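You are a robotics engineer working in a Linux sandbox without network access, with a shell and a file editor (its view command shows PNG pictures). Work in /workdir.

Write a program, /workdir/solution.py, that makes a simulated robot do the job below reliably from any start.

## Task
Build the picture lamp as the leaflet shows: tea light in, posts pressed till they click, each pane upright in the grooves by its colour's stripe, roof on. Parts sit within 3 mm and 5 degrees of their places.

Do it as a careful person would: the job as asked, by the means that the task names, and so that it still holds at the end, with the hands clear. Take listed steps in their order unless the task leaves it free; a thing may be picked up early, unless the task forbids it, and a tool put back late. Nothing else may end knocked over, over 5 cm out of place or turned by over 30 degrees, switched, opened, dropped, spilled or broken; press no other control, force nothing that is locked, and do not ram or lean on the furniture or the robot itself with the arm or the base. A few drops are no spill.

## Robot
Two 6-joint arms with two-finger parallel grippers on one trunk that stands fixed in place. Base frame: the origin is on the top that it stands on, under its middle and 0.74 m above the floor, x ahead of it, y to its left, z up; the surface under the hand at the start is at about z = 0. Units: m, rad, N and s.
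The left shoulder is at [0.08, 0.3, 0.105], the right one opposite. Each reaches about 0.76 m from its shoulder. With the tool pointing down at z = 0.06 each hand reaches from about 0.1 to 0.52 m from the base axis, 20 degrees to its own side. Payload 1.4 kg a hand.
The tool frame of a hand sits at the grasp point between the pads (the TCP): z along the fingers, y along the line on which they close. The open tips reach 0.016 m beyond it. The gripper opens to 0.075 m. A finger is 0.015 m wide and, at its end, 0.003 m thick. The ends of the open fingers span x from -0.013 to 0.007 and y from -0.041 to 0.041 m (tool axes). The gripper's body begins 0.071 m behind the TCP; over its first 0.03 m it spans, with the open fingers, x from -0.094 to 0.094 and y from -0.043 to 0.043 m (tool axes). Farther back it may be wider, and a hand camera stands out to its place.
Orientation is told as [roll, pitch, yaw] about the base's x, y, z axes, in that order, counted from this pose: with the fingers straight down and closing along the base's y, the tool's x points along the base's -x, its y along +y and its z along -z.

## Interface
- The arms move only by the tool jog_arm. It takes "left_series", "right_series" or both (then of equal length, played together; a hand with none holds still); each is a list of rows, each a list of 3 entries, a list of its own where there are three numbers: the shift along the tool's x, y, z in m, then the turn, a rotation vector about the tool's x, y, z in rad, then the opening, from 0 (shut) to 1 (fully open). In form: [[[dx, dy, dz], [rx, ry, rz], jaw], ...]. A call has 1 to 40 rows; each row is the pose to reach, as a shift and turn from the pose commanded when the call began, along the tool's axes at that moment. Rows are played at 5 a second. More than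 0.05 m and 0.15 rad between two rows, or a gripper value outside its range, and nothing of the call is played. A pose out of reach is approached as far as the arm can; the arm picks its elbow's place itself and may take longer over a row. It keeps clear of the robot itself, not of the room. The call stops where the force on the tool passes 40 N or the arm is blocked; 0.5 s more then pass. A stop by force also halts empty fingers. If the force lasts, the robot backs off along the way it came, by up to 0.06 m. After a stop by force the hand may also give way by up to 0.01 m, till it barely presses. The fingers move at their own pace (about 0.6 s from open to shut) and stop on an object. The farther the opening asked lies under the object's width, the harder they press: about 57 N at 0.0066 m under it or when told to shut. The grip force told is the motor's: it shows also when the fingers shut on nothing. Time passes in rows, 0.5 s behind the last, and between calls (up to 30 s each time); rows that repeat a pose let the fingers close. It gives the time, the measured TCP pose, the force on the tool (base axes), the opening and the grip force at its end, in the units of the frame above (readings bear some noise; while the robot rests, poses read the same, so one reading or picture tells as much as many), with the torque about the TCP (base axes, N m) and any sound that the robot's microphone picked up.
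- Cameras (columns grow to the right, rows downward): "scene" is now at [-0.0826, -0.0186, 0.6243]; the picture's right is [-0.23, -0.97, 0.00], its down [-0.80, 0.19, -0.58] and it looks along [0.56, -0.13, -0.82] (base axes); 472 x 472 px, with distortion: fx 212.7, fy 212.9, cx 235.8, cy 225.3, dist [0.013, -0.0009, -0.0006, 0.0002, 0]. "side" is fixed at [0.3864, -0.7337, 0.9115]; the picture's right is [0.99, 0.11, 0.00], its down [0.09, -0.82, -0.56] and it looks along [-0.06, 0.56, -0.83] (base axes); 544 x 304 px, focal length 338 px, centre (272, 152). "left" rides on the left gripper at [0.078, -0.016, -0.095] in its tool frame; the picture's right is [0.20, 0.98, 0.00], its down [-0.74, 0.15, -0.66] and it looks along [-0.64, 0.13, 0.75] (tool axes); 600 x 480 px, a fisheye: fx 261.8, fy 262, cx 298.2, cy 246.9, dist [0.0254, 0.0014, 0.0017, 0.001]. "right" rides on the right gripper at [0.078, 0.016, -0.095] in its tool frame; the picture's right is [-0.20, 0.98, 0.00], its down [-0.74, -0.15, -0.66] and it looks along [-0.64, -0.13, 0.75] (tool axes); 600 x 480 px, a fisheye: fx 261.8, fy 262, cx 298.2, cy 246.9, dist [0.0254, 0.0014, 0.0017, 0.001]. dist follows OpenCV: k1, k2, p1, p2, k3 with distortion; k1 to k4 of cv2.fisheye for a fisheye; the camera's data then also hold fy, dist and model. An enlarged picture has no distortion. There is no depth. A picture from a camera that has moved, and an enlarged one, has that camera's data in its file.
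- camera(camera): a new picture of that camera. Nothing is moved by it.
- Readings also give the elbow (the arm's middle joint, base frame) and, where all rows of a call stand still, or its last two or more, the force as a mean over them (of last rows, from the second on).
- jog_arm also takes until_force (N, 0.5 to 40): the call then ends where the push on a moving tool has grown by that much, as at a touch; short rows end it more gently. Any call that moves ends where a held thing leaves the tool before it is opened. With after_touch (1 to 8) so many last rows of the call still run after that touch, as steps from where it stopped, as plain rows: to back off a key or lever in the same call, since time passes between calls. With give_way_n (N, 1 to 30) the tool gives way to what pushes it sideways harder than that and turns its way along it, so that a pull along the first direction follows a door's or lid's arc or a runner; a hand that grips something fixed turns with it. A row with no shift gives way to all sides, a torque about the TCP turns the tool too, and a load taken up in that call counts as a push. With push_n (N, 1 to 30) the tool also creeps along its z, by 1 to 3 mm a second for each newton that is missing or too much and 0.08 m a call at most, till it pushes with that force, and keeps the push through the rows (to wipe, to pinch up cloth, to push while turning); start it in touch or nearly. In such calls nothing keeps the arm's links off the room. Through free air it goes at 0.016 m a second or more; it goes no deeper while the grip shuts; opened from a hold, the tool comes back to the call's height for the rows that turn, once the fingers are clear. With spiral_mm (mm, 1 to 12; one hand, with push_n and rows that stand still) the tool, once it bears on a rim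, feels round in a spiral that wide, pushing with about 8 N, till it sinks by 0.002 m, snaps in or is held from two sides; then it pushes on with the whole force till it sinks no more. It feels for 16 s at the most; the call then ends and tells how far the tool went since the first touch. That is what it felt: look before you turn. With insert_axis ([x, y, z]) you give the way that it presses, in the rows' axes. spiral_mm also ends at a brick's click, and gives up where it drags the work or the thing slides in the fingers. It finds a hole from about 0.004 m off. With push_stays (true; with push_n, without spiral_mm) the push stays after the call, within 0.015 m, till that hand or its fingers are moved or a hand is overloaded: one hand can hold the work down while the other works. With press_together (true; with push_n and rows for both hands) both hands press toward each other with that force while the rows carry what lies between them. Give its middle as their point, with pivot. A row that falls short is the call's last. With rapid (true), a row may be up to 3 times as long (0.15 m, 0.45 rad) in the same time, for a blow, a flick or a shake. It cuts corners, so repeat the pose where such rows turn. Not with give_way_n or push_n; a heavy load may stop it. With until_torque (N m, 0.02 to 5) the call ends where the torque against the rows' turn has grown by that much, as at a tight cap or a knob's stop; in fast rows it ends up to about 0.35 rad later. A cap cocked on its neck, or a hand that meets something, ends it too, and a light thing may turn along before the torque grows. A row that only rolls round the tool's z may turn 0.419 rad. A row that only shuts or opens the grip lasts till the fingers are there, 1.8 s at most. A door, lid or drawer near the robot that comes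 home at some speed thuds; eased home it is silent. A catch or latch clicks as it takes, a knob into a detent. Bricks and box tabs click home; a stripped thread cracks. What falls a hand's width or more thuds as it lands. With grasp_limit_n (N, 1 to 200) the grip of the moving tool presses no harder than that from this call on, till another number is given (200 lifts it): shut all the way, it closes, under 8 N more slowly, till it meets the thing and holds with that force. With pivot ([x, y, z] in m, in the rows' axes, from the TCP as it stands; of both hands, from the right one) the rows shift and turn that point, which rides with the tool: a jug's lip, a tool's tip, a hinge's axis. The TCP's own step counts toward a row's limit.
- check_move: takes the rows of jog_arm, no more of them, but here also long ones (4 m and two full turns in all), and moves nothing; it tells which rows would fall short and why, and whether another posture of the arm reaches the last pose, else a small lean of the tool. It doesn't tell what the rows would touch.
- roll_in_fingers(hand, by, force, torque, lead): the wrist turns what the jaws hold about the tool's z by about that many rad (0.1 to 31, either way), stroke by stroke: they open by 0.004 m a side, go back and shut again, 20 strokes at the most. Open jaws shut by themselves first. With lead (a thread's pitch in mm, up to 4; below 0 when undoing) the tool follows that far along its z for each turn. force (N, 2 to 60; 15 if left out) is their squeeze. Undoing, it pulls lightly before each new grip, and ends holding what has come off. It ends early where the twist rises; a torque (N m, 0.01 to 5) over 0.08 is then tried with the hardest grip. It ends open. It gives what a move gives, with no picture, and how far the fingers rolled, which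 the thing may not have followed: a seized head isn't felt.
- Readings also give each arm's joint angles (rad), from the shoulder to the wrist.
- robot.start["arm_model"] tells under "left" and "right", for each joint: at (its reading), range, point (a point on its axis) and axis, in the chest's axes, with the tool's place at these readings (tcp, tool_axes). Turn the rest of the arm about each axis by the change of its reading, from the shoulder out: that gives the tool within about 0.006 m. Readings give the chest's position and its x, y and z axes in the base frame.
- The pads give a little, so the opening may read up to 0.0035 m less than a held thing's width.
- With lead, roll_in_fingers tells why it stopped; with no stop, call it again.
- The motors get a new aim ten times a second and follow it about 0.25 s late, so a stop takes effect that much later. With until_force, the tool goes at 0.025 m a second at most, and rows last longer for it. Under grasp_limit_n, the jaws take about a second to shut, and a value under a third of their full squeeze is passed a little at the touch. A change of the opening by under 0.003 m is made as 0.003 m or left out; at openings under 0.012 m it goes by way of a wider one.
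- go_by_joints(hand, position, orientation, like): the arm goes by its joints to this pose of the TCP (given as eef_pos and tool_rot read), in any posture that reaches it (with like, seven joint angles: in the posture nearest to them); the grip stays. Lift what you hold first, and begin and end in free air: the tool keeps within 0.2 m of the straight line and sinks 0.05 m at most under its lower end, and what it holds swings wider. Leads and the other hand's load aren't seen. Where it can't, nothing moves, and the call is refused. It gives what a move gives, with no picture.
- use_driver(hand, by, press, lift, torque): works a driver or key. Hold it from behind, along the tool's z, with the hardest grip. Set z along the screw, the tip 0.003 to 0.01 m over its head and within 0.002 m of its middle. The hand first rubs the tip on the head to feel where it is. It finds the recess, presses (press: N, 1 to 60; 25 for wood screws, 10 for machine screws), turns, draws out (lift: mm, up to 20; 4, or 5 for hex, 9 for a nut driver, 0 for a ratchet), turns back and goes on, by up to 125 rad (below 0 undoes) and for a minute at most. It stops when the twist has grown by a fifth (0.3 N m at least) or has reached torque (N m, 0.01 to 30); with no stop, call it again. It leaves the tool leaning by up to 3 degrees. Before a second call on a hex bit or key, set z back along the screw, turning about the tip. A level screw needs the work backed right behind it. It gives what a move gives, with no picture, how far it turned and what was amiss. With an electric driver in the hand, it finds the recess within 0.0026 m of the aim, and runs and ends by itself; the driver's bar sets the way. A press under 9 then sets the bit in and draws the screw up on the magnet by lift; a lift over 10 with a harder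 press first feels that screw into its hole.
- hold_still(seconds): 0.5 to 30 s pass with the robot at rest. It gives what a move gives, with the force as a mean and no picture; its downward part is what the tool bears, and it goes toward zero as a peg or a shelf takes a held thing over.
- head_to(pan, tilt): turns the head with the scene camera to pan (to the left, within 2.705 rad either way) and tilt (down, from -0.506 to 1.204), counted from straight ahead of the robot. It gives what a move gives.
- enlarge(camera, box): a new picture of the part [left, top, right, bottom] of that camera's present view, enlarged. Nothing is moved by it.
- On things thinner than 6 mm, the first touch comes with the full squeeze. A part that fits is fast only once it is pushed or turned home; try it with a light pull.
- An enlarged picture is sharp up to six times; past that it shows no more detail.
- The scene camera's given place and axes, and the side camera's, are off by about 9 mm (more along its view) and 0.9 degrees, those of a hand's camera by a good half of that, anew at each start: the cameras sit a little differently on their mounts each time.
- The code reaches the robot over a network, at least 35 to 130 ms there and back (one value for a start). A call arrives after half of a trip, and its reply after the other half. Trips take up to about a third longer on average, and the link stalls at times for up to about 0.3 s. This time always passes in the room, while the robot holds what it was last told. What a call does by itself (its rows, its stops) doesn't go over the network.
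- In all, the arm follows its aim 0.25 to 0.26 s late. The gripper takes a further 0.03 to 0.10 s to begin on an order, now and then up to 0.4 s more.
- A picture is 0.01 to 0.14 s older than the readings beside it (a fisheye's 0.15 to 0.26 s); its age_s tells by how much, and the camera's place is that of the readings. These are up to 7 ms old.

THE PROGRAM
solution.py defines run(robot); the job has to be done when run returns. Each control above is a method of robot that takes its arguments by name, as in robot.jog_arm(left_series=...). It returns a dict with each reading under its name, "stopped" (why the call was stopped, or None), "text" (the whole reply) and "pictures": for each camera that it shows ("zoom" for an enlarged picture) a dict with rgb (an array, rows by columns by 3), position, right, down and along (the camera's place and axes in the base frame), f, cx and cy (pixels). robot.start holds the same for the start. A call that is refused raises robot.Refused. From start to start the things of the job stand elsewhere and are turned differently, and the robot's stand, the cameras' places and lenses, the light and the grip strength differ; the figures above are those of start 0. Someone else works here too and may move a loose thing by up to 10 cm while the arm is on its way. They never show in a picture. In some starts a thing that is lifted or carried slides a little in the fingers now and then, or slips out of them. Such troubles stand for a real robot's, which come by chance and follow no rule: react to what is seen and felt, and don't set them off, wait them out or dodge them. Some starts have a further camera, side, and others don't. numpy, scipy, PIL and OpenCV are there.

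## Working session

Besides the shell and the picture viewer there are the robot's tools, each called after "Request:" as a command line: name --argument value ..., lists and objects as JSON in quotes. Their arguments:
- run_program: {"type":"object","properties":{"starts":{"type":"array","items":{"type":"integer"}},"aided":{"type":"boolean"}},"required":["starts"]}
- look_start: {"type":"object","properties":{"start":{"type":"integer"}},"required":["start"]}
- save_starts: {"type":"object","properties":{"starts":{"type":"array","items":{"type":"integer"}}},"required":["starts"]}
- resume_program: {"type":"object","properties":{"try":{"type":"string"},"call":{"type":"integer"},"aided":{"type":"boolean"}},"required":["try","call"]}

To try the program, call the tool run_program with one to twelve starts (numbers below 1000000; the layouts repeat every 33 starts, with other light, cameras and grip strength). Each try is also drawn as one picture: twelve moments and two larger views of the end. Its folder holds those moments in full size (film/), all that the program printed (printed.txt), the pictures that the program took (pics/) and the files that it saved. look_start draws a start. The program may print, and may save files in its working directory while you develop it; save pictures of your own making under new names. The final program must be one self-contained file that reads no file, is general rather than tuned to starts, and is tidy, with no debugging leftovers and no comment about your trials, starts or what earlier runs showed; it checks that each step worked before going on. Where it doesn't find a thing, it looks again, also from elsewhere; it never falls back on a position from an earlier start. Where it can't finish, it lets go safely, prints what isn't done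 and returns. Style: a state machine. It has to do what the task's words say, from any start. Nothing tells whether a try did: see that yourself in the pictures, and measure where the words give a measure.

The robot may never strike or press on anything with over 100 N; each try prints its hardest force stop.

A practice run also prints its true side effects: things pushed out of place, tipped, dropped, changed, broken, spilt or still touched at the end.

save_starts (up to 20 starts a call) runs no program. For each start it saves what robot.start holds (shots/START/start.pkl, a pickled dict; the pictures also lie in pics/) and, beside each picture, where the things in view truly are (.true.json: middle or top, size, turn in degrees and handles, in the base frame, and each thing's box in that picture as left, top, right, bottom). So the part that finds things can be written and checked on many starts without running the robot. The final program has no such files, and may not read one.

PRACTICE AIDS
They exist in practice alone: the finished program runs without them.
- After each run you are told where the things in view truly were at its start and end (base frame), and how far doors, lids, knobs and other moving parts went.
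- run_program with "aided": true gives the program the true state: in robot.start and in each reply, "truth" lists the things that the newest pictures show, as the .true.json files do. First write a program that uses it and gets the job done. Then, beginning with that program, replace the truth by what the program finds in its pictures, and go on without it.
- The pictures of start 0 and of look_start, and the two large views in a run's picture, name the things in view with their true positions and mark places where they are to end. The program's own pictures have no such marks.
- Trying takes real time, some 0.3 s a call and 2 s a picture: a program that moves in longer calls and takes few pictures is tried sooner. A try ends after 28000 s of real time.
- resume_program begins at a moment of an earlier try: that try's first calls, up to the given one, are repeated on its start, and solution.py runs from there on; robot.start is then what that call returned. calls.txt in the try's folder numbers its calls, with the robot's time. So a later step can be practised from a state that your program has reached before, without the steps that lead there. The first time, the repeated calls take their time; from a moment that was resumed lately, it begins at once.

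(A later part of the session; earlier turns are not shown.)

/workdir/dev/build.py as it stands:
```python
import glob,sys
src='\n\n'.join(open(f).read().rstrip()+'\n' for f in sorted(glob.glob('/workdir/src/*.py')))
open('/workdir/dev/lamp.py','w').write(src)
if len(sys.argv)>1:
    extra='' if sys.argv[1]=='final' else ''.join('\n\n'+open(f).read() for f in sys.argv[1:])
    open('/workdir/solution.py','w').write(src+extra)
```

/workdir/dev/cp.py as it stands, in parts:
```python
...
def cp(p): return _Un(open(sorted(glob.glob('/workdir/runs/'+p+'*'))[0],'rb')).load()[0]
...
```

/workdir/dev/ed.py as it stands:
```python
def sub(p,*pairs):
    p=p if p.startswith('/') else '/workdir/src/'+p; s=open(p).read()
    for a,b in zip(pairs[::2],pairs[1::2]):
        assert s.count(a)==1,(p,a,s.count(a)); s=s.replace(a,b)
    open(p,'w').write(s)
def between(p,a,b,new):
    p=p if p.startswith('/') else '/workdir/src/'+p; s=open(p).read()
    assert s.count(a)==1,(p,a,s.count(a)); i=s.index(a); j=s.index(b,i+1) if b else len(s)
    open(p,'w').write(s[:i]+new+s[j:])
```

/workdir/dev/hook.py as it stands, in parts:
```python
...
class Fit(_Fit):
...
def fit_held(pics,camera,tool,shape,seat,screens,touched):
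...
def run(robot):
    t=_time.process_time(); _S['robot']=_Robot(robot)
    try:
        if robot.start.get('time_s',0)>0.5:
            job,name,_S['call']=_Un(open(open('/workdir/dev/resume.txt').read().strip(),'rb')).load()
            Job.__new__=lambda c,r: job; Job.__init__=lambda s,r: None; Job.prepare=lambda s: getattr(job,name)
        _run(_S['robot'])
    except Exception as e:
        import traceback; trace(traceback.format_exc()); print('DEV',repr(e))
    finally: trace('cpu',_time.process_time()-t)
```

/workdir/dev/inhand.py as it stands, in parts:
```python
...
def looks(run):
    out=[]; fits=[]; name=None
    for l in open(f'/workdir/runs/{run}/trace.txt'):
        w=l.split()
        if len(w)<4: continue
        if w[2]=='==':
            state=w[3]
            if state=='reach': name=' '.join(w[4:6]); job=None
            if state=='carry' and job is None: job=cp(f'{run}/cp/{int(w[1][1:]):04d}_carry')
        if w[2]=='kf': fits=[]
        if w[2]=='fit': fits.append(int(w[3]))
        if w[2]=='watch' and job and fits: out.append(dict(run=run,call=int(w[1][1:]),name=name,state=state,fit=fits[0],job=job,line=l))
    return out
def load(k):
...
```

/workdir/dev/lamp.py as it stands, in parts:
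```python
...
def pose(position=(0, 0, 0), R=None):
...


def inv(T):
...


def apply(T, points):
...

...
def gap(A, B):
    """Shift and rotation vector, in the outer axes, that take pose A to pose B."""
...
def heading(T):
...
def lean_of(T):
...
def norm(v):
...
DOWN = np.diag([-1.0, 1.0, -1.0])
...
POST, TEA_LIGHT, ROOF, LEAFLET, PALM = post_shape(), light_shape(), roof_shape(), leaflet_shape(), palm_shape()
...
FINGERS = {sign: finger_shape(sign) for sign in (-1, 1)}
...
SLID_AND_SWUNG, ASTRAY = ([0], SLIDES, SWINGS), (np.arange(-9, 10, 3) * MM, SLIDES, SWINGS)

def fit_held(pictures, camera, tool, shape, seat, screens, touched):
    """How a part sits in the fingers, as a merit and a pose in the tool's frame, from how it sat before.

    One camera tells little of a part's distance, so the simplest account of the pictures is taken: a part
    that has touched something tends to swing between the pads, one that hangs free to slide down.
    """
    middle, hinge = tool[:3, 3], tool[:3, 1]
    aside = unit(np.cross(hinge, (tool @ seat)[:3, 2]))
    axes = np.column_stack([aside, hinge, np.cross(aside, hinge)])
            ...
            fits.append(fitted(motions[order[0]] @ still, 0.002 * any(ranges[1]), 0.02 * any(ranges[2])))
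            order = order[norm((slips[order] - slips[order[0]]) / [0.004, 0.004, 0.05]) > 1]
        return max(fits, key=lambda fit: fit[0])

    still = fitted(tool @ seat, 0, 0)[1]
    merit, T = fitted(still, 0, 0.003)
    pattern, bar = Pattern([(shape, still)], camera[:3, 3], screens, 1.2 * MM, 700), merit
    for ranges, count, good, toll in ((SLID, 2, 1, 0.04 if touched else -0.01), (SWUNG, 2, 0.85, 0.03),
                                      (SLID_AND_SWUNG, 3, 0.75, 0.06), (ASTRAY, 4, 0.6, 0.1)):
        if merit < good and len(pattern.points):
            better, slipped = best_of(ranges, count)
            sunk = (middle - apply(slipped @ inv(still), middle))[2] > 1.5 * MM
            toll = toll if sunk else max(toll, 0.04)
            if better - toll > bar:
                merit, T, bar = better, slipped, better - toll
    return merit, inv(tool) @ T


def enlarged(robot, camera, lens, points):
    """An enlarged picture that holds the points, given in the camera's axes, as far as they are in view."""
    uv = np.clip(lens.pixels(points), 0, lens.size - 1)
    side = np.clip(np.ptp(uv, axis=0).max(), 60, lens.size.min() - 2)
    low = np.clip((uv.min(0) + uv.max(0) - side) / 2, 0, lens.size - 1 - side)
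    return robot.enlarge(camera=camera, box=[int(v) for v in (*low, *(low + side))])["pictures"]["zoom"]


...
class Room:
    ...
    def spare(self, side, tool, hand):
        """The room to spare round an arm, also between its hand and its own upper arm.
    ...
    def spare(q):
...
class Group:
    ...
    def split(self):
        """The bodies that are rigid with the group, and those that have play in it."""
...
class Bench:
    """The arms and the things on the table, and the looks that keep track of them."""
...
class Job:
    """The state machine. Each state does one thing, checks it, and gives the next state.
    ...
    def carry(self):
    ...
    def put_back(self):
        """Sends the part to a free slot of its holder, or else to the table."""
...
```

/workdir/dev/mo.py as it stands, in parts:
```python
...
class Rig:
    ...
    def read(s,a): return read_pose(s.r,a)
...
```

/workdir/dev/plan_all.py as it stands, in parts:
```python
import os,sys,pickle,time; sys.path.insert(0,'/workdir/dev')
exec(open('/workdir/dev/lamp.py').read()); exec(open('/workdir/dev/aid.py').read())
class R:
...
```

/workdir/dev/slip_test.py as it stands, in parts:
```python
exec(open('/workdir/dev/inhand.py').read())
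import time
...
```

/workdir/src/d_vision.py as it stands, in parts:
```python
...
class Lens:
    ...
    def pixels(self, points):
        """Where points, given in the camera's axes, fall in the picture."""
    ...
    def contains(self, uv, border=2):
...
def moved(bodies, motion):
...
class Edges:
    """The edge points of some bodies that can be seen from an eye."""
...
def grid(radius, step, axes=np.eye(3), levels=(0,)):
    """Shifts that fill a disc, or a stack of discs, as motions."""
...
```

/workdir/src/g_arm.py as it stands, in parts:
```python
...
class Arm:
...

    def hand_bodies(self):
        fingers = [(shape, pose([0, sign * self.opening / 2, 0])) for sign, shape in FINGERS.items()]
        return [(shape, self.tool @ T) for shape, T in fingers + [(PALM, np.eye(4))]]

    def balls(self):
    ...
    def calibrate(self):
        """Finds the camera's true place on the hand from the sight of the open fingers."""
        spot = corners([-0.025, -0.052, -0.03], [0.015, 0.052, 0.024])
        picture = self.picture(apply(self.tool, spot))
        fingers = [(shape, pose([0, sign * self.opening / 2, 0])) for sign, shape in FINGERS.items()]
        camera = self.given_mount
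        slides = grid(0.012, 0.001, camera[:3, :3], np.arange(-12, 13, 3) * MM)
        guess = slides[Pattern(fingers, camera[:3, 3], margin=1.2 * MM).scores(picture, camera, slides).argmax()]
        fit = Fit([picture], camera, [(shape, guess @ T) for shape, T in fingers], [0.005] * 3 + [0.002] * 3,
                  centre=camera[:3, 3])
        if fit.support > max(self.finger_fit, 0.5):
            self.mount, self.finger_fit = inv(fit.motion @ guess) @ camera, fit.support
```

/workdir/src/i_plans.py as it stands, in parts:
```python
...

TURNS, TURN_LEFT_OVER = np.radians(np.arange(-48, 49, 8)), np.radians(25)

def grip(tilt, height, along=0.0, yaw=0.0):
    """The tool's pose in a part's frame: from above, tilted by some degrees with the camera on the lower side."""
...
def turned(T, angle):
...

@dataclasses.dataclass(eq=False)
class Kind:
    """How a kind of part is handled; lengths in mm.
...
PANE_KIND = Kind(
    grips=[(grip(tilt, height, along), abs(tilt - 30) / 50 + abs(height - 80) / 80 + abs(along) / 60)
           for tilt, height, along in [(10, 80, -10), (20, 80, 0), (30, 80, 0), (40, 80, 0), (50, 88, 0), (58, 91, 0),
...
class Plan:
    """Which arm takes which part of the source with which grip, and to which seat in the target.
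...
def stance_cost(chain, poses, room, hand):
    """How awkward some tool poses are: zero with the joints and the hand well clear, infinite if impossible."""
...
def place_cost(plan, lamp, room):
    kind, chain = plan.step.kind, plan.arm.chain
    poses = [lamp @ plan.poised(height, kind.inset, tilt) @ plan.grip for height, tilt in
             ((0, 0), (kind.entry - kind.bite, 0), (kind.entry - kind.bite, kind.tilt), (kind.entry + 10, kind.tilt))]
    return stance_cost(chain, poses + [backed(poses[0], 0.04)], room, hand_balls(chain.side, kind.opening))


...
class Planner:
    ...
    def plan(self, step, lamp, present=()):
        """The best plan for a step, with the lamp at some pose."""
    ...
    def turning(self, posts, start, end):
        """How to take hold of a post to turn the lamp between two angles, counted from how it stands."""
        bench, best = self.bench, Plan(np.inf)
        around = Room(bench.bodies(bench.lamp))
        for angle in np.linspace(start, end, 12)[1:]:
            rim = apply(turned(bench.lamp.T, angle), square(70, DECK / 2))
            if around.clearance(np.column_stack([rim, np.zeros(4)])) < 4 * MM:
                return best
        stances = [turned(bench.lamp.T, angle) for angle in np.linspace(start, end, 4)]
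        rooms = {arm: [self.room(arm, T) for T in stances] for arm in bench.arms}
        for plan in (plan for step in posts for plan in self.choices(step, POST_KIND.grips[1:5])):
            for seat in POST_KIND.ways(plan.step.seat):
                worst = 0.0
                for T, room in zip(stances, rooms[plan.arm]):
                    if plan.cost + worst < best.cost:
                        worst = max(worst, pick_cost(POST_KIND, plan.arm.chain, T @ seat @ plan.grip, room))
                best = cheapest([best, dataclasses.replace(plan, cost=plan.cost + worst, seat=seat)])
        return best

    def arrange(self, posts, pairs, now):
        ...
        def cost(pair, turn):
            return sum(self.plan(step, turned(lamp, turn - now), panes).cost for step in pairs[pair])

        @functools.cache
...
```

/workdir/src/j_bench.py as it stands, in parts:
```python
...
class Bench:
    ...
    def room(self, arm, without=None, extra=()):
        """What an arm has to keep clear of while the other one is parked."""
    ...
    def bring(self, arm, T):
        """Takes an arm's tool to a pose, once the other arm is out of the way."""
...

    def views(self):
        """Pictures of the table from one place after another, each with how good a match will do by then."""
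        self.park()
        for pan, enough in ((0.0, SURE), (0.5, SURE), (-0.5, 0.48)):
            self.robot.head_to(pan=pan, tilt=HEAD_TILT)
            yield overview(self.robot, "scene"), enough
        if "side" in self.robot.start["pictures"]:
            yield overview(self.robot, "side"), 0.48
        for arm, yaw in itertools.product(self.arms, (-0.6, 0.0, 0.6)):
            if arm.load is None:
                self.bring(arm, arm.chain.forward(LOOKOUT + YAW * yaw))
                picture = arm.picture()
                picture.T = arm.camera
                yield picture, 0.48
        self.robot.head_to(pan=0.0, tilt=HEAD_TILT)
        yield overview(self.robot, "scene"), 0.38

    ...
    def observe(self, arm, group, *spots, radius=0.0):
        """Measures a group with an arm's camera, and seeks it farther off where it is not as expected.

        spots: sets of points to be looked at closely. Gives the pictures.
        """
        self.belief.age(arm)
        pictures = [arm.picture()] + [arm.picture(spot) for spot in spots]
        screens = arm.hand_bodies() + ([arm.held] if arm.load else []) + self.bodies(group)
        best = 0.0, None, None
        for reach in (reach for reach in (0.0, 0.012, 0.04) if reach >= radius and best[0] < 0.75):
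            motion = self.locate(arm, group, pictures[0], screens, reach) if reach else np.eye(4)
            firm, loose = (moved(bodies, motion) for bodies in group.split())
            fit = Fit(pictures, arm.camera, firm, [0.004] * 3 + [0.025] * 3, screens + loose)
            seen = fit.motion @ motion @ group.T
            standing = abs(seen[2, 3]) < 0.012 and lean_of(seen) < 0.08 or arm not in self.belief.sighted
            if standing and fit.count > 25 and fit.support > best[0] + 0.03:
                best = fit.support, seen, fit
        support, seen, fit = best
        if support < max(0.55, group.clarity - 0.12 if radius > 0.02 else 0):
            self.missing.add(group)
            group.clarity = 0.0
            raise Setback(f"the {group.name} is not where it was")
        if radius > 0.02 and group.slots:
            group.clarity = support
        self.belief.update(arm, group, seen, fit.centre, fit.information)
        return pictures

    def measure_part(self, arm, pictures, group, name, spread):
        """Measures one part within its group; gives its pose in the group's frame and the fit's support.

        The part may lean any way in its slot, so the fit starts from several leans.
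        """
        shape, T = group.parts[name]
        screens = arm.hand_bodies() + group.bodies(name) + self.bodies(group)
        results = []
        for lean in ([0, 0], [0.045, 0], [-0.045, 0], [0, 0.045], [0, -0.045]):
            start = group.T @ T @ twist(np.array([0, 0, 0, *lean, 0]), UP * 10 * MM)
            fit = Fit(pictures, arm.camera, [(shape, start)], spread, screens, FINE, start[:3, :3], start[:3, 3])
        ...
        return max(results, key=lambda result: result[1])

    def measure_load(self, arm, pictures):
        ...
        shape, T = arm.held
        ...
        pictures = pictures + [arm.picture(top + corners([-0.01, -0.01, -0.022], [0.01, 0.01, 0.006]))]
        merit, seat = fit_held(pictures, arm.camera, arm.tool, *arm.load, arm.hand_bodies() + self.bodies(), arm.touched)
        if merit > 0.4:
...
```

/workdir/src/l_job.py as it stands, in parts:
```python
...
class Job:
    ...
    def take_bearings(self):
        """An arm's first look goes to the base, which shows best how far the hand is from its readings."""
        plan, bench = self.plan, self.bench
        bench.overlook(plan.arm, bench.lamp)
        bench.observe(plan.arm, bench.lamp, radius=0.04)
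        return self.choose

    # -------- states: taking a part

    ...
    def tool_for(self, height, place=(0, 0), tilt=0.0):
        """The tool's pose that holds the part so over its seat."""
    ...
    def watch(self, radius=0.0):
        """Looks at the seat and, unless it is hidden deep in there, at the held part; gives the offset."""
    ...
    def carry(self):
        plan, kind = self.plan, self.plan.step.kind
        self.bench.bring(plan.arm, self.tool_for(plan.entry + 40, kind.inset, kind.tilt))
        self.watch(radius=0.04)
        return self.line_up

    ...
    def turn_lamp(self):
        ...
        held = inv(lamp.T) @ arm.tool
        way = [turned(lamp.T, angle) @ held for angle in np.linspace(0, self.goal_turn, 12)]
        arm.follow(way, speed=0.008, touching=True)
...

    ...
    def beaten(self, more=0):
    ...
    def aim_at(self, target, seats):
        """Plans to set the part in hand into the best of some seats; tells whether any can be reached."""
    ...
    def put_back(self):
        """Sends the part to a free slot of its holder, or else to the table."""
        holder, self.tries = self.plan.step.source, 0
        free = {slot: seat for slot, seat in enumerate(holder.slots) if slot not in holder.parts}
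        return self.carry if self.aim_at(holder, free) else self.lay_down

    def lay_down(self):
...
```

```bash
cd /workdir; cat > dev/slip_replay.py <<'E'
exec(open('/workdir/dev/inhand.py').read())
import inspect as _i
src=open('/workdir/dev/lamp.py').read(); src=src[src.index('def fit_held'):src.index('def enlarged')]
def variant(*pairs):
    s=src
    for a,b in pairs: assert a in s,a; s=s.replace(a,b)
    g=dict(globals()); exec(s,g); return g['fit_held']
V=[fit_held,variant(('(SLID_AND_SWUNG, 3, 0.75, 0.06)','(SLID_AND_SWUNG, 3, 0.92, 0.04)'))]
def desc(k,seat):
    g=gap(np.eye(4),seat@inv(k['grasped'])); R=k['grasped'][:3,:3]; d=g[:3]@R*1000
    return np.array([d[0],-d[2],np.degrees(g[4])])
runs=sorted(glob.glob('/workdir/runs/'+sys.argv[1]))[int(sys.argv[2])::2]
for run in runs:
    run=run.split('/')[-1]
    for job,ks in itertools.groupby(looks(run),key=lambda k:id(k['job'])):
        ks=[load(k) for k in list(ks)[:3]]; rows=[]
        for f in V:
            seat=ks[0]['grasped']; row=[]
            for k in ks:
                m,s=f(k['pics'],k['camera'],k['tool'],k['shape'],seat,k['screens'],False)
                if m>.4: seat=s
                row.append([m,*desc(k,seat)])
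            rows.append(row)
        rows=np.array(rows)
        if abs(rows[:,:,1:]).max()>1.7:
            print(run[-3:],ks[0]['call'],ks[0]['name'],*[' '.join('%2.0f(%.0f,%.1f,%.1f)'%(r[0]*100,*r[1:]) for r in row)+' |' for row in rows],flush=True)
E
(python3 dev/slip_replay.py '03[1-3]_*' 0 > /tmp/a.txt 2>&1 &  python3 dev/slip_replay.py '03[1-3]_*' 1 > /tmp/b.txt 2>&1; wait); cat /tmp/a.txt /tmp/b.txt
```

```text
100 130 post 1 78(0,0.0,-0.1) 77(0,0.0,-0.3) 74(0,0.0,-0.3) | 84(0,3.4,-1.9) 79(0,3.4,-1.8) 76(0,3.4,-1.8) |
100 348 yellow pane 85(0,4.2,-0.0) 87(-0,4.2,0.2) 86(-0,4.2,0.2) | 85(0,4.2,-0.0) 87(-0,4.2,0.2) 92(-0,0.9,1.0) |
100 485 green pane 96(-0,6.2,0.0) 97(-0,6.2,0.2) 96(-0,6.2,0.2) | 96(-0,6.2,0.0) 97(-0,6.2,0.2) 96(-0,6.2,0.2) |
176 75 post 1 84(0,0.0,-0.3) 78(0,0.8,-0.3) 78(0,0.8,-0.2) | 84(0,0.0,-0.3) 82(0,4.6,-1.8) 78(0,4.6,-1.7) |
176 241 post 3 76(0,4.5,0.0) 86(0,4.5,-0.8) 88(0,4.5,-0.8) | 88(0,4.3,-0.7) 85(-0,4.3,-0.7) 89(-0,4.3,-0.7) |
183 95 post 4 79(-0,0.9,0.0) 77(-0,0.9,0.1) 78(-0,0.9,0.1) | 79(-0,2.0,-0.6) 80(-0,1.4,-0.3) 80(-0,1.4,-0.3) |
183 250 post 1 77(0,1.1,1.8) 77(-0,1.1,1.8) 78(-0,1.1,1.8) | 77(0,1.1,1.8) 77(-0,1.1,1.8) 78(-0,1.1,1.8) |
183 350 green pane 90(0,5.2,-2.7) 96(0,5.2,-2.6) 91(0,5.2,-2.6) | 90(0,5.2,-2.7) 96(0,5.2,-2.6) 91(0,5.2,-2.6) |
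183 419 blue pane 81(-0,3.5,-0.0) 85(0,3.5,-0.0) 83(0,3.5,-0.1) | 93(0,6.6,-1.5) 95(0,6.6,-1.5) 95(0,6.6,-1.5) |
185 277 red pane 85(0,-0.0,-1.7) 83(0,-0.0,-1.7) 78(0,-0.0,-1.7) | 97(0,-0.6,-0.4) 92(0,-0.6,-0.4) 90(0,-0.6,-0.4) |
185 365 green pane 81(0,-0.0,-2.3) 81(-0,-0.0,-2.3) 82(-0,-0.0,-2.3) | 92(0,-0.7,-0.9) 93(0,-0.7,-0.9) 93(0,-0.7,-0.9) |
190 263 post 2 73(-0,2.1,-0.0) 81(0,2.1,0.1) 81(0,2.1,0.1) | 73(-0,2.1,-0.0) 81(0,2.1,0.1) 81(0,2.1,0.1) |
190 452 blue pane 89(0,4.7,0.0) 98(0,4.7,-0.3) 98(0,4.7,-0.4) | 98(-0,4.6,-0.6) 99(-0,4.6,-0.5) 98(-0,4.6,-0.5) |
190 662 red pane 76(-0,4.2,-0.0) 78(-0,4.2,0.0) 86(-0,8.8,0.0) | 88(-0,7.1,-2.1) 90(-0,7.1,-2.0) 90(-0,7.1,-2.1) |
193 220 post 3 82(-0,0.0,-0.3) 80(0,-0.0,-0.3) 81(0,-0.0,-0.3) | 82(-0,0.0,-0.3) 84(-0,-2.4,0.7) 86(-0,-2.4,0.7) |
109 411 green pane 84(-0,0.0,-2.8) 83(-0,0.0,-2.7) 84(-0,0.0,-2.8) | 98(0,-1.8,-0.8) 94(0,-1.8,-0.8) 96(0,-1.8,-0.8) |
132 90 post 3 82(-0,0.0,0.0) 83(-0,1.8,0.0) 84(0,1.8,-0.2) | 82(-0,0.0,0.0) 83(-0,1.8,0.0) 84(0,1.8,-0.2) |
169 94 post 2 76(0,0.0,0.2) 77(0,0.0,0.4) 77(-0,5.3,0.4) | 76(0,0.0,0.2) 77(0,0.0,0.4) 77(-0,5.3,0.4) |
182 334 yellow pane 76(-0,-0.0,0.2) 77(0,-0.0,0.4) 78(-0,-0.0,0.4) | 84(-0,1.6,-2.5) 84(-0,1.6,-2.5) 84(-0,1.6,-2.6) |
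186 274 red pane 94(-0,5.3,-0.0) 96(0,5.3,-0.0) 96(0,5.3,-0.1) | 94(-0,5.3,-0.0) 96(0,5.3,-0.0) 96(0,5.3,-0.1) |
189 73 post 3 75(0,3.3,-0.0) 76(-0,3.3,0.0) 74(-0,3.3,0.0) | 80(0,2.4,0.4) 81(0,2.4,0.4) 83(0,2.4,0.4) |
189 224 post 1 77(0,0.0,0.0) 80(0,1.8,0.0) 81(-0,1.8,0.1) | 77(0,0.0,0.0) 80(0,1.8,0.0) 81(-0,1.8,0.1) |
192 76 post 1 83(-0,1.9,0.0) 85(-0,1.9,0.0) 85(-0,1.9,0.0) | 83(-0,1.9,0.0) 85(-0,1.9,0.0) 85(-0,1.9,0.0) |
192 133 post 2 75(0,0.0,0.1) 79(0,0.0,0.2) 81(0,0.0,0.1) | 79(-0,-1.9,1.1) 84(-0,-0.5,0.4) 87(-0,-0.5,0.3) |
192 181 post 4 84(-0,3.2,0.0) 82(-0,3.2,0.1) 82(-0,3.2,0.1) | 84(-0,3.2,0.0) 82(-0,3.2,0.1) 82(-0,3.2,0.1) |
192 378 red pane 90(-0,4.1,-0.0) 91(0,4.1,-0.1) 88(0,4.1,-0.1) | 90(-0,4.1,-0.0) 95(0,3.9,-0.4) 95(0,3.9,-0.4) |
194 426 green pane 77(0,-0.0,-0.8) 83(0,3.1,-0.8) 78(0,3.1,-0.8) | 88(0,2.3,-2.1) 88(0,2.3,-2.1) 92(0,2.3,-2.0) |
197 29 tea light 75(0,2.9,0.0) 84(0,2.9,-0.0) 86(0,2.9,-0.0) | 75(0,2.9,0.0) 84(0,2.9,-0.0) 86(0,2.9,-0.0) |
197 308 blue pane 82(-0,8.6,-0.0) 86(-0,8.6,0.1) 81(-0,8.6,0.1) | 82(-0,8.6,-0.0) 86(-0,8.6,0.1) 81(-0,8.6,0.1) |
```

```bash
cd /workdir; cat > /tmp/t.py <<'E'
exec(open('/workdir/dev/cp.py').read())
for run in sorted(glob.glob('/workdir/runs/03[1-3]_*')):
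    cps=sorted(os.listdir(run+'/cp')); out=[]
    for i,c in enumerate(cps):
        if 'turn_lamp' in c:
            a=cp(run[14:]+'/cp/'+c); n=[d for d in cps if 'choose' in d and d[:4]>c[:4]][0]; b=cp(run[14:]+'/cp/'+n)
            out.append('%.0f>%.0f:%.1f'%tuple(np.degrees([heading(inv(a.home)@a.bench.lamp.T),heading(inv(a.home)@a.bench.lamp.T)+a.goal_turn,np.sign(a.goal_turn)*(heading(inv(a.bench.lamp.T)@b.bench.lamp.T)-a.goal_turn)])))
    if out: print(run[-3:],*out)
E
python3 /tmp/t.py
```

```text
100 0>-24:-3.8
105 1>-24:-5.2
109 -0>-48:-5.2 -42>-8:-4.0
111 0>24:-3.6
132 0>-24:-3.6
168 -1>-24:-8.2
174 -1>-24:-1.8
182 -0>-48:-8.2 -40>0:-4.2
183 0>24:-5.0
186 1>24:-4.0
187 1>-24:-2.1
190 0>48:-4.7 43>24:-3.8 28>24:-3.0 27>24:-2.8 27>24:-2.7 27>24:-2.2 26>24:-2.3 26>24:-2.4
192 1>24:-2.5
193 0>-40:-2.9 -37>-24:-4.3 -28>-24:-2.9 -27>-24:-2.9 -27>-24:-3.0 -27>-24:-2.5 -26>-24:-1.8 -26>-24:-1.8
```

```bash
cd /workdir; cat > /tmp/e.py <<'E'
exec(open('/workdir/dev/ed.py').read())
sub('d_vision.py','(SLID_AND_SWUNG, 3, 0.75, 0.06)','(SLID_AND_SWUNG, 3, 0.9, 0.07)')
sub('g_arm.py','''    def hand_bodies(self):
        fingers = [(shape, pose([0, sign * self.opening / 2, 0])) for sign, shape in FINGERS.items()]
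        return [(shape, self.tool @ T) for shape, T in fingers + [(PALM, np.eye(4))]]
''','''    def fingers(self):
        return [(shape, pose([0, sign * self.opening / 2, 0])) for sign, shape in FINGERS.items()]

    def bodies(self, with_load=True):
        """The hand and what it holds, in the tool's frame."""
        return self.fingers() + [(PALM, np.eye(4))] + ([self.load] if self.load and with_load else [])
''','''        fingers = [(shape, pose([0, sign * self.opening / 2, 0])) for sign, shape in FINGERS.items()]
        camera = self.given_mount
''','''        fingers, camera = self.fingers(), self.given_mount
''','''        fit = Fit([picture], camera, [(shape, guess @ T) for shape, T in fingers], [0.005] * 3 + [0.002] * 3,
                  centre=camera[:3, 3])''','''        fit = Fit([picture], camera, moved(fingers, guess), [0.005] * 3 + [0.002] * 3, centre=camera[:3, 3])''')
sub('j_bench.py','''screens = arm.hand_bodies() + ([arm.held] if arm.load else []) + self.bodies(group)''','''screens = moved(arm.bodies(), arm.tool) + self.bodies(group)''',
'screens = arm.hand_bodies() + group.bodies(name)','screens = moved(arm.bodies(), arm.tool) + group.bodies(name)',
'''        merit, seat = fit_held(pictures, arm.camera, arm.tool, *arm.load, arm.hand_bodies() + self.bodies(), arm.touched)''',
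'''        screens = moved(arm.bodies(with_load=False), arm.tool) + self.bodies()
        merit, seat = fit_held(pictures, arm.camera, arm.tool, *arm.load, screens, arm.touched)''',
'''        for reach in (reach for reach in (0.0, 0.012, 0.04) if reach >= radius and best[0] < 0.75):
''','''        for reach in dict.fromkeys((radius, 0.0, 0.012, 0.04)):
''','''                best = fit.support, seen, fit
''','''                best = fit.support, seen, fit
            if best[0] >= 0.75:
                break
''',
'''    def views(self):''','''    def vantage(self, arm, group, T):
        """The tool pose nearest to a given one from which an arm's camera sees much of a group past the load."""
        room, (firm, loose) = self.room(arm), group.split()

        def seen(tool):
            camera = tool @ arm.mount
            points = Edges(firm, camera[:3, 3], moved(arm.bodies(), tool) + loose).points
            return arm.lens.contains(arm.lens.pixels(apply(inv(camera), points)), 10).sum()

        others = [shift @ T for shift in sorted(grid(0.1, 0.05), key=lambda shift: norm(shift[:3, 3]))[1:]]
        tools = [T] + [tool for tool in others if stance_cost(arm.chain, [tool], room, arm.balls()) < 1.5
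                       and room.spare(arm.side, tool, arm.balls()) > 0.02]
        counts = np.array([seen(tool) for tool in tools])
        return tools[np.argmax(counts >= 0.5 * counts.max())]

    def views(self):''')
sub('l_job.py','''        plan, kind = self.plan, self.plan.step.kind
        self.bench.bring(plan.arm, self.tool_for(plan.entry + 40, kind.inset, kind.tilt))
        self.watch(radius=0.04)
''','''        plan, bench = self.plan, self.bench
        over = plan.entry + 40, plan.step.kind.inset, plan.step.kind.tilt
        bench.bring(plan.arm, bench.vantage(plan.arm, plan.target, self.tool_for(*over)))
        if norm(self.watch(radius=0.04)[:2]) > 15:
            bench.bring(plan.arm, self.tool_for(*over))
''','np.linspace(0, self.goal_turn, 12)]','np.linspace(0, with_play(self.goal_turn), 12)]',
'''        """Sends the part to a free slot of its holder, or else to the table."""
        holder, self.tries = self.plan.step.source, 0
        free = {slot: seat for slot, seat in enumerate(holder.slots) if slot not in holder.parts}
        return self.carry if self.aim_at(holder, free) else self.lay_down
''','''        """Sends the part back to where it was. One that cannot stand on the table is tried again rather than left there."""
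        step, self.tries = self.plan.step, 0
        free = {slot: seat for slot, seat in enumerate(step.source.slots) if slot not in step.source.parts}
        if self.aim_at(step.source, free):
            return self.carry
        if free and not self.beaten() and self.aim_at(self.bench.lamp, {step.name: step.seat}):
            return self.carry
        return self.lay_down
''')
sub('i_plans.py','np.arange(-48, 49, 8)','np.arange(-49, 50, 7)',
'''@dataclasses.dataclass(eq=False)
class Kind:''','''def with_play(angle):
    """How far a post has to be turned for the lamp to follow by an angle."""
    return angle + np.copysign(0.06, angle)


@dataclasses.dataclass(eq=False)
class Kind:''',
'''        bench, best = self.bench, Plan(np.inf)
        around''','''        bench, best, end = self.bench, Plan(np.inf), start + with_play(end - start)
        around''',
'''abs(tilt - 30) / 50 + abs(height - 80) / 80 + abs(along) / 60)''','''max(abs(tilt - 30) / 50, (tilt - 39) / 9) + abs(height - 80) / 80 + abs(along) / 60)''',
'''    kind, chain = plan.step.kind, plan.arm.chain
''','''    kind, chain, entry = plan.step.kind, plan.arm.chain, plan.entry
''','''((0, 0), (kind.entry - kind.bite, 0), (kind.entry - kind.bite, kind.tilt), (kind.entry + 10, kind.tilt))]''','''((0, 0), (entry - kind.bite, 0), (entry - kind.bite, kind.tilt), (entry + 10, kind.tilt))]''')
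E
python3 /tmp/e.py; grep -n hand_bodies src/*.py dev/hook.py; python3 dev/build.py dev/hook.py; export OMP_NUM_THREADS=1; (python3 dev/plan_all.py $(seq 0 2 32) > /tmp/a.txt 2>&1 & python3 dev/plan_all.py $(seq 1 2 32) > /tmp/b.txt 2>&1; wait); sort -n /tmp/a.txt /tmp/b.txt | cut -c1-3,50-
```

```text
 0 0.2 TURN-35(r0.1) g:r40z64/0.8 r:r30/0.2 TURN+14(r0.2) y:r30/0.2 b:r30/0.1 R:r30/0.1 18s
 1 0.2 b:r30/0.3 y:r30/0.0 TURN-21(r0.1) r:l20/2.4 g:r40z64/1.1 R:l30/0.4 11s
 2 0.1 r:l30/0.1 g:l30/0.1 TURN-21(l0.1) y:l30/0.2 b:l30/0.1 R:l30/0.1 7s
 3 0.4 TURN-49(l0.2) r:r40/0.6 g:r40/0.3 TURN+70(l1.0) b:r40/0.6 y:r40/0.3 R:l30/0.4 20s
 4 0.3 b:l50z88/1.8 y:l40/0.3 r:r30/0.5 g:r40/0.3 R:r50/0.7 4s
 5 0.2 r:l30z64/0.8 b:l30/0.1 y:l30/0.1 g:l40z64/1.3 R:l30/0.1 2s
 6 0.2 y:r30/0.1 b:r30/0.1 TURN-21(r0.1) g:r30z64/0.4 r:r30/0.2 R:r40/0.3 6s
 7 0.1 y:l30/0.0 b:l30/0.0 r:r20/1.0 g:r30/0.1 R:l30/0.4 2s
 8 0.4 TURN+49(r0.2) y:l50z88/2.2 b:l45z89/2.6 TURN-28(l0.3) r:r30/0.5 g:r30/0.2 R:r50/0.7 16s
 9 0.4 r:r30/0.5 g:r30/0.2 TURN-21(r0.1) y:r30z64/0.9 b:r30z64/0.5 R:r30/0.4 13s
10 0.4 TURN-49(l0.2) b:l30/0.2 y:l30/0.1 TURN+42(l0.2) g:l30z64/0.5 r:l30/0.1 R:l30/0.1 9s
11 0.2 r:r45z89/1.5 g:r30/0.1 y:r30/0.1 b:l30z64/0.9 R:l30/0.1 2s
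12 0.2 TURN+49(l0.2) r:r30/0.4 g:r30/0.1 TURN-28(r0.2) y:r30/0.1 b:r30/0.1 R:l30/0.4 16s
13 0.2 b:l30/0.0 r:r30/0.4 g:r30/0.1 y:l30/0.3 R:l30/0.1 1s
14 0.1 TURN-49(l0.2) r:r30/0.4 g:r30/0.0 TURN+28(r0.2) b:r30/0.1 y:r30/0.1 R:l30/0.4 11s
15 0.1 g:r30z64/0.5 r:r30/0.0 b:l30/0.7 y:l20z50/0.7 R:l40/0.4 2s
16 0.4 TURN+49(r0.2) y:r30/0.3 b:r30/0.1 TURN-42(r0.2) g:r30/0.1 r:r30/0.1 R:r30/0.1 24s
17 0.3 TURN-42(r0.2) y:r30/0.2 b:r30/0.2 TURN+21(r0.2) r:r30/0.2 g:r20/0.4 R:r40/0.4 15s
18 0.5 b:r20z50/1.1 r:r30/0.1 y:r20z50/1.5 g:r20/0.3 R:r30/0.1 3s
19 0.2 g:r30z64/0.7 y:r30/0.3 b:r30/0.2 r:r30/0.3 R:r40/0.4 2s
20 0.2 y:l30/0.1 b:l30/0.0 TURN-21(l0.1) g:l30z64/0.4 r:l30/0.2 R:l30/0.1 4s
21 0.2 r:l30/0.1 g:l30/0.1 b:r20/2.0 y:r30/0.0 R:l40/0.6 3s
22 0.9 g:r40z64/0.9 r:r30/0.1 TURN-21(r0.2) b:r40z64/0.9 y:r30/0.1 R:l40/0.7 13s
23 0.2 y:l30z64/0.4 g:l30/0.2 r:l30/0.1 b:l30z64/0.4 R:l30/0.2 2s
24 0.1 y:l20z50/1.3 g:l30/0.1 r:l30/0.0 b:l20z50/1.0 R:l30/0.1 2s
25 0.3 TURN-42(r0.2) y:r40/0.4 b:r30/0.1 TURN+21(r0.2) r:r30/0.1 g:r30/0.1 R:r40/0.4 17s
26 0.1 g:r30z64/0.7 r:r30/0.2 TURN+21(r0.2) b:r30/0.3 y:r30/0.2 R:l30/0.4 6s
27 0.2 g:r30/0.5 r:r30/0.1 TURN+21(r0.1) y:r30z64/0.5 b:r30/0.3 R:r30/0.1 6s
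28 .2 TURN-42(l0.1) r:l30/0.3 g:l30/0.2 TURN+21(l0.2) b:l30/0.1 y:l30/0.1 R:l30/0.1 17s
29 0.2 b:l50z88/2.3 r:r30/0.6 g:r30/0.2 y:r20/0.5 R:r30/0.1 4s
30 0.2 b:r40z64/1.2 r:r30/0.1 g:r30/0.1 y:r30z64/0.6 R:r30/0.2 3s
31 0.2 r:r20/0.5 g:r30/0.2 TURN+21(r0.2) b:r30/0.2 y:r30/0.2 R:r30/0.1 6s
32 0.2 b:l30z64/0.2 y:l30/0.0 g:l30z64/0.4 r:r30/0.3 R:l30/0.4 2s
```

```bash
cd /workdir; cat > /tmp/e.py <<'E'
exec(open('/workdir/dev/ed.py').read())
sub('i_plans.py','''            return sum(self.plan(step, turned(lamp, turn - now), panes).cost for step in pairs[pair])
''','''            costs = [self.plan(step, turned(lamp, turn - now), panes).cost for step in pairs[pair]]
            return sum(max(each, each ** 2) for each in costs)
''')
E
python3 /tmp/e.py; python3 dev/build.py dev/hook.py; export OMP_NUM_THREADS=1; (python3 dev/plan_all.py 1 3 4 5 8 11 > /tmp/a.txt 2>&1 & python3 dev/plan_all.py 18 21 22 24 29 30 > /tmp/b.txt 2>&1; wait); sort -n /tmp/a.txt /tmp/b.txt | cut -c1-3,50-; cat > /tmp/t.py <<'E'
exec(open('/workdir/dev/cp.py').read()); import time
job=cp('033_start194/cp/0343_put'); print(job.put_back().__name__, job.plan.target.name, job.plan.slot, job.plan.cost)
for run in ('033_start194','033_start185','033_start195'):
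  out=[]
  for c in sorted(glob.glob(f'/workdir/runs/{run}/cp/*carry.pkl')):
    job=cp(c[14:]); p=job.plan; k=p.step.kind; T=job.tool_for(p.entry+40,k.inset,k.tilt); t=time.time(); V=job.bench.vantage(p.arm,p.target,T)
    out.append('%s/%.0f %s %.1fs'%(p.step.name[:4],np.degrees(lean_of(p.grip@pose(R=DOWN))),((V-T)[:3,3]@(p.target.T@p.seat)[:3,:2]*1000).round(),time.time()-t))
  print(*out,sep='; ')
E
python3 /tmp/t.py
```

```text
 1 0.2 b:r30/0.3 y:r30/0.0 TURN-21(r0.1) r:l20/2.4 g:r40z64/1.1 R:l30/0.4 11s
 3 0.4 TURN-49(l0.2) r:r40/0.6 g:r40/0.3 TURN+70(l1.0) b:r40/0.6 y:r40/0.3 R:l30/0.4 17s
 4 0.3 g:r40/0.3 r:r30/0.2 TURN+21(r0.1) b:l40/0.6 y:l40/0.3 R:l40/0.3 7s
 5 0.2 r:l30z64/0.8 b:l30/0.1 y:l30/0.1 g:l40z64/1.3 R:l30/0.1 2s
 8 0.4 TURN+49(r0.2) y:l50z88/2.2 b:l45z89/2.6 TURN-28(l0.3) r:r30/0.5 g:r30/0.2 R:r50/0.7 15s
11 0.2 y:r30/0.4 TURN-14(r0.2) r:r40/0.3 g:r30/0.0 b:l30z64/0.7 R:l30/0.1 6s
18 0.5 r:r30/0.1 g:r20/0.3 TURN+21(r0.2) b:r30/0.1 y:r30/0.1 R:r30/0.2 7s
21 0.2 r:l30/0.1 g:l30/0.1 TURN-21(l0.1) y:r30/0.3 b:r20/0.7 R:l40/0.6 8s
22 0.9 g:r40z64/0.9 r:r30/0.1 TURN-21(r0.2) b:r40z64/0.9 y:r30/0.1 R:l40/0.7 15s
24 0.1 y:l20z50/1.3 g:l30/0.1 r:l30/0.0 b:l20z50/1.0 R:l30/0.1 2s
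29 0.2 b:l50z88/2.3 r:r30/0.6 g:r30/0.2 y:r20/0.5 R:r30/0.1 4s
30 0.2 b:r40z64/1.2 r:r30/0.1 g:r30/0.1 y:r30z64/0.6 R:r30/0.2 3s
carry pane holder 0 0.8705501985856909
tea /10 [0. 0.] 0.1s; post/20 [0. 0.] 0.0s; post/20 [0. 0.] 0.1s; post/20 [0. 0.] 0.1s; post/20 [0. 0.] 0.1s; blue/58 [-66.  25.] 0.2s; blue/58 [-66.  26.] 0.2s; blue/58 [-66.  26.] 0.2s; blue/58 [-66.  26.] 0.2s; red /30 [0. 0.] 0.1s; gree/30 [0. 0.] 0.2s; yell/20 [0. 0.] 0.1s
tea /10 [0. 0.] 0.1s; post/20 [-23.  44.] 0.1s; post/20 [0. 0.] 0.1s; post/20 [0. 0.] 0.1s; post/20 [0. 0.] 0.1s; red /58 [-22.  45.] 0.1s; red /58 [-24.  44.] 0.1s; gree/58 [-67.  22.] 0.1s; yell/30 [-44. -23.] 0.2s; blue/30 [0. 0.] 0.2s; roof/30 [-22. -67.] 0.2s
tea /10 [0. 0.] 0.0s; post/20 [-27. -42.] 0.0s; post/20 [0. 0.] 0.1s; post/20 [0. 0.] 0.1s; post/20 [0. 0.] 0.1s; blue/40 [0. 0.] 0.1s; red /30 [-42.  28.] 0.2s; gree/30 [0. 0.] 0.2s; yell/30 [0. 0.] 0.1s; roof/30 [-14.  69.] 0.2s; roof/30 [-14.  69.] 0.2s
```

```bash
cd /workdir; sed -i 's/counts >= 0.5 \* counts.max()/counts >= 0.4 * counts.max()/' src/j_bench.py; python3 dev/build.py dev/hook.py; export OMP_NUM_THREADS=1; (WP=5 python3 dev/plan_all.py > /tmp/a.txt 2>&1 & WP=-5 python3 dev/plan_all.py > /tmp/b.txt 2>&1; wait); for f in a b; do grep "FAIL\|/[2-9]\.\|Error" /tmp/$f.txt | cut -c1-3,50-; echo; done; echo /workdir/runs/033_start194/cp/0343_put_back.pkl > dev/resume.txt; sed -n 340,346p runs/033_start194/calls.txt | cut -c1-150
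```

```text
 8 0.4 TURN+49(r0.2) y:l50z88/1.8 b:l45z89/2.5 TURN-28(l0.2) r:r30/0.5 g:r30/0.2 R:r50/0.8 15s

 8 0.3 TURN+42(r0.1) y:l58z91/2.6 b:l45z89/3.2 TURN-21(l0.4) r:r30/0.5 g:r30/0.2 R:r50/0.6 15s
29 0.2 r:r30z64/0.5 g:r30/0.3 TURN+21(r0.2) b:r20z50/2.1 y:r20/0.5 R:r30/0.1 7s

340 379.9 s enlarge
341 380.0 s enlarge
342 380.1 s enlarge
343 380.3 s enlarge
344 390.6 s jog_arm
345 392.2 s jog_arm
346 394.5 s jog_arm
```

```bash
cd /workdir; python3 - <<'E'
p='/workdir/dev/hook.py'; s=open(p).read()
s=s.replace("""            Job.__new__=lambda""","""            _S['robot'].start={**robot.start,'pictures':robot.camera(camera='scene')['pictures']}
            Job.__new__=lambda""")
open(p,'w').write(s)
E
python3 dev/build.py dev/hook.py; wc -l /tmp/a.txt /tmp/b.txt
```

```text
  33 /tmp/a.txt
  33 /tmp/b.txt
  66 total
```

Request:
resume_program --try "033_start194" --call 343

```text
start 194: the program ran to its end; ended at 713 s after 313 calls; force stops 0; side effects: none; picture: runs/034_start194/film.png
truly, at the start (base frame, m): picture lamp base middle [0.411, -0.137, 0.013], turned 66.0 degrees; electric tea light middle [0.236, -0.06, 0.018], turned 50.0 degrees; red picture pane middle [0.273, -0.33, 0.054], turned -96.0 degrees; blue picture pane middle [0.192, -0.321, 0.054], turned -96.0 degrees; green picture pane middle [0.317, -0.335, 0.054], turned -96.0 degrees; yellow picture pane middle [0.234, -0.326, 0.054], turned -96.0 degrees; picture lamp roof middle [0.339, 0.095, 0.028], turned -116.0 degrees; corner post middle [0.168, 0.137, 0.06], turned -99.0 degrees; corner post middle [0.161, 0.092, 0.06], turned -99.0 degrees; corner post middle [0.154, 0.048, 0.06], turned -99.0 degrees; corner post middle [0.148, 0.003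, 0.06], turned -99.0 degrees; pane holder middle [0.253, -0.328, 0.012], turned -96.0 degrees; picture lamp leaflet middle [0.642, -0.067, 0.133], turned -95.0 degrees; post holder middle [0.158, 0.07, 0.015], turned -99.0 degrees; mug middle [0.731, 0.492, 0.048], turned 47.0 degrees
truly, at the end (base frame, m): picture lamp base middle [0.411, -0.137, 0.013], turned 66.0 degrees; electric tea light middle [0.412, -0.137, 0.037], turned 21.0 degrees; red picture pane middle [0.455, -0.157, 0.068], turned 66.0 degrees; blue picture pane middle [0.432, -0.094, 0.068], turned -24.0 degrees; green picture pane middle [0.368, -0.118, 0.068], turned 66.0 degrees; yellow picture pane middle [0.392, -0.182, 0.068], turned -24.0 degrees; picture lamp roof middle [0.412, -0.137, 0.138], turned 156.0 degrees; corner post middle [0.475, -0.113, 0.064], turned -114.0 degrees; corner post middle [0.387, -0.074, 0.064], turned -115.0 degrees; corner post middle [0.435, -0.201, 0.064], turned 156.0 degrees; corner post middle [0.348, -0.161, 0.064], turned 155.0 degrees; pane holder middle [0.254, -0.328, 0.012], turned -96.0 degrees
The lamp is built.
```

```bash
cd /workdir; grep "==\|watch\|SLIP" runs/034_start194/trace.txt | head -24 | cut -c1-130; grep "== reach" runs/034_start194/trace.txt
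```

```text
    0 c343 == put_back
    0 c343 == carry
  386 c347 watch [-52.9  -5.5  60. ] rot [-0.3 -5.4  1.2] F [-0.4  0.2  1.8] lag [ 2.5 -1.8  0.7] inhand [ -1.4   0.5  -0.8 | -0.5
  390 c348 == line_up
  392 c352 watch [ 2.   0.9 27.4] rot [ 0.3 -6.  -0.8] F [-1.   0.9  1.6] lag [ 0.4  0.4 -0.1] inhand [ -1.3   0.2  -0.9 | -0.2  0
  394 c356 watch [ 2.6  0.3 21.2] rot [ 0.1 -6.4  0.2] F [0.7 1.7 2.1] lag [-1.1 -0.   0.3] inhand [ -1.3   0.6  -0.9 | -0.6 -0.0 
  394 c356 == enter
  396 c360 watch [ 2.  -0.  15.5] rot [-0.1 -6.2  0. ] F [-5.1 -2.2 -0.7] lag [-0.4 -0.2  0.1] inhand [ -1.4   0.4  -0.9 | -0.5 -0
  399 c365 watch [-0.1 -0.1 12.5] rot [ 0.1 -6.3  0.2] F [6.2 2.4 1. ] lag [-2.  -1.5  0.2] inhand [ -1.3   0.6  -0.9 | -0.6  0.0 
  403 c370 watch [1.5 0.4 7.1] rot [-0.8 -0.8  0.4] F [-8.4 -3.7 -2. ] lag [-0.3  0.1 -0.6] inhand [ -1.4   0.6  -0.9 | -0.6 -0.0 
  403 c370 == lower
  405 c374 watch [-0.2 -0.2  0.7] rot [-0.2  0.1  0.3] F [-0.3 -0.1  1.3] lag [-0.3 -0.5 -0.3] inhand [ -1.4   0.6  -0.8 | -0.6 -0
  405 c374 == set_down
  407 c375 == release
  410 c377 == choose
  410 c377 == reach red pane right tilt 30 z 80 cost 0.56
  427 c383 == grasp
  433 c387 == carry
  441 c391 watch [ 15.  -10.9 138.6] rot [-0.  -4.8  0.3] F [ 3.  -4.2  3.3] lag [1.6 1.2 3.2] inhand [ -0.6   0.3  -0.7 | -0.2 -0
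  444 c392 == line_up
  446 c396 watch [  1.9   1.8 109.1] rot [ 0.1 -6.1  0.2] F [ 3.1 -4.9  2.6] lag [ 0.3 -0.7  0.5] inhand [ -0.5   0.3  -0.7 | -0.2
  448 c400 watch [  2.   -0.3 103. ] rot [-0.3 -6.4  0.1] F [ 2.4 -4.9  2.9] lag [ 0.2 -0.3 -0.2] inhand [ -0.5   0.4  -0.7 | -0.2
  448 c400 == enter
  450 c404 watch [ 1.5  0.4 96.4] rot [-0.2 -6.3  0.1] F [ 3.3 -5.3  2.9] lag [ 0.4 -1.1 -0. ] inhand [ -0.5   0.3  -0.7 | -0.2 -0
  410 c377 == reach red pane right tilt 30 z 80 cost 0.56
  477 c436 == reach green pane right tilt 30 z 80 cost 0.24
  536 c492 == reach blue pane left tilt 50 z 88 cost 1.86
  602 c551 == reach yellow pane right tilt 20 z 80 cost 0.67
  660 c609 == reach roof right tilt 30 z 54 cost 0.13
```

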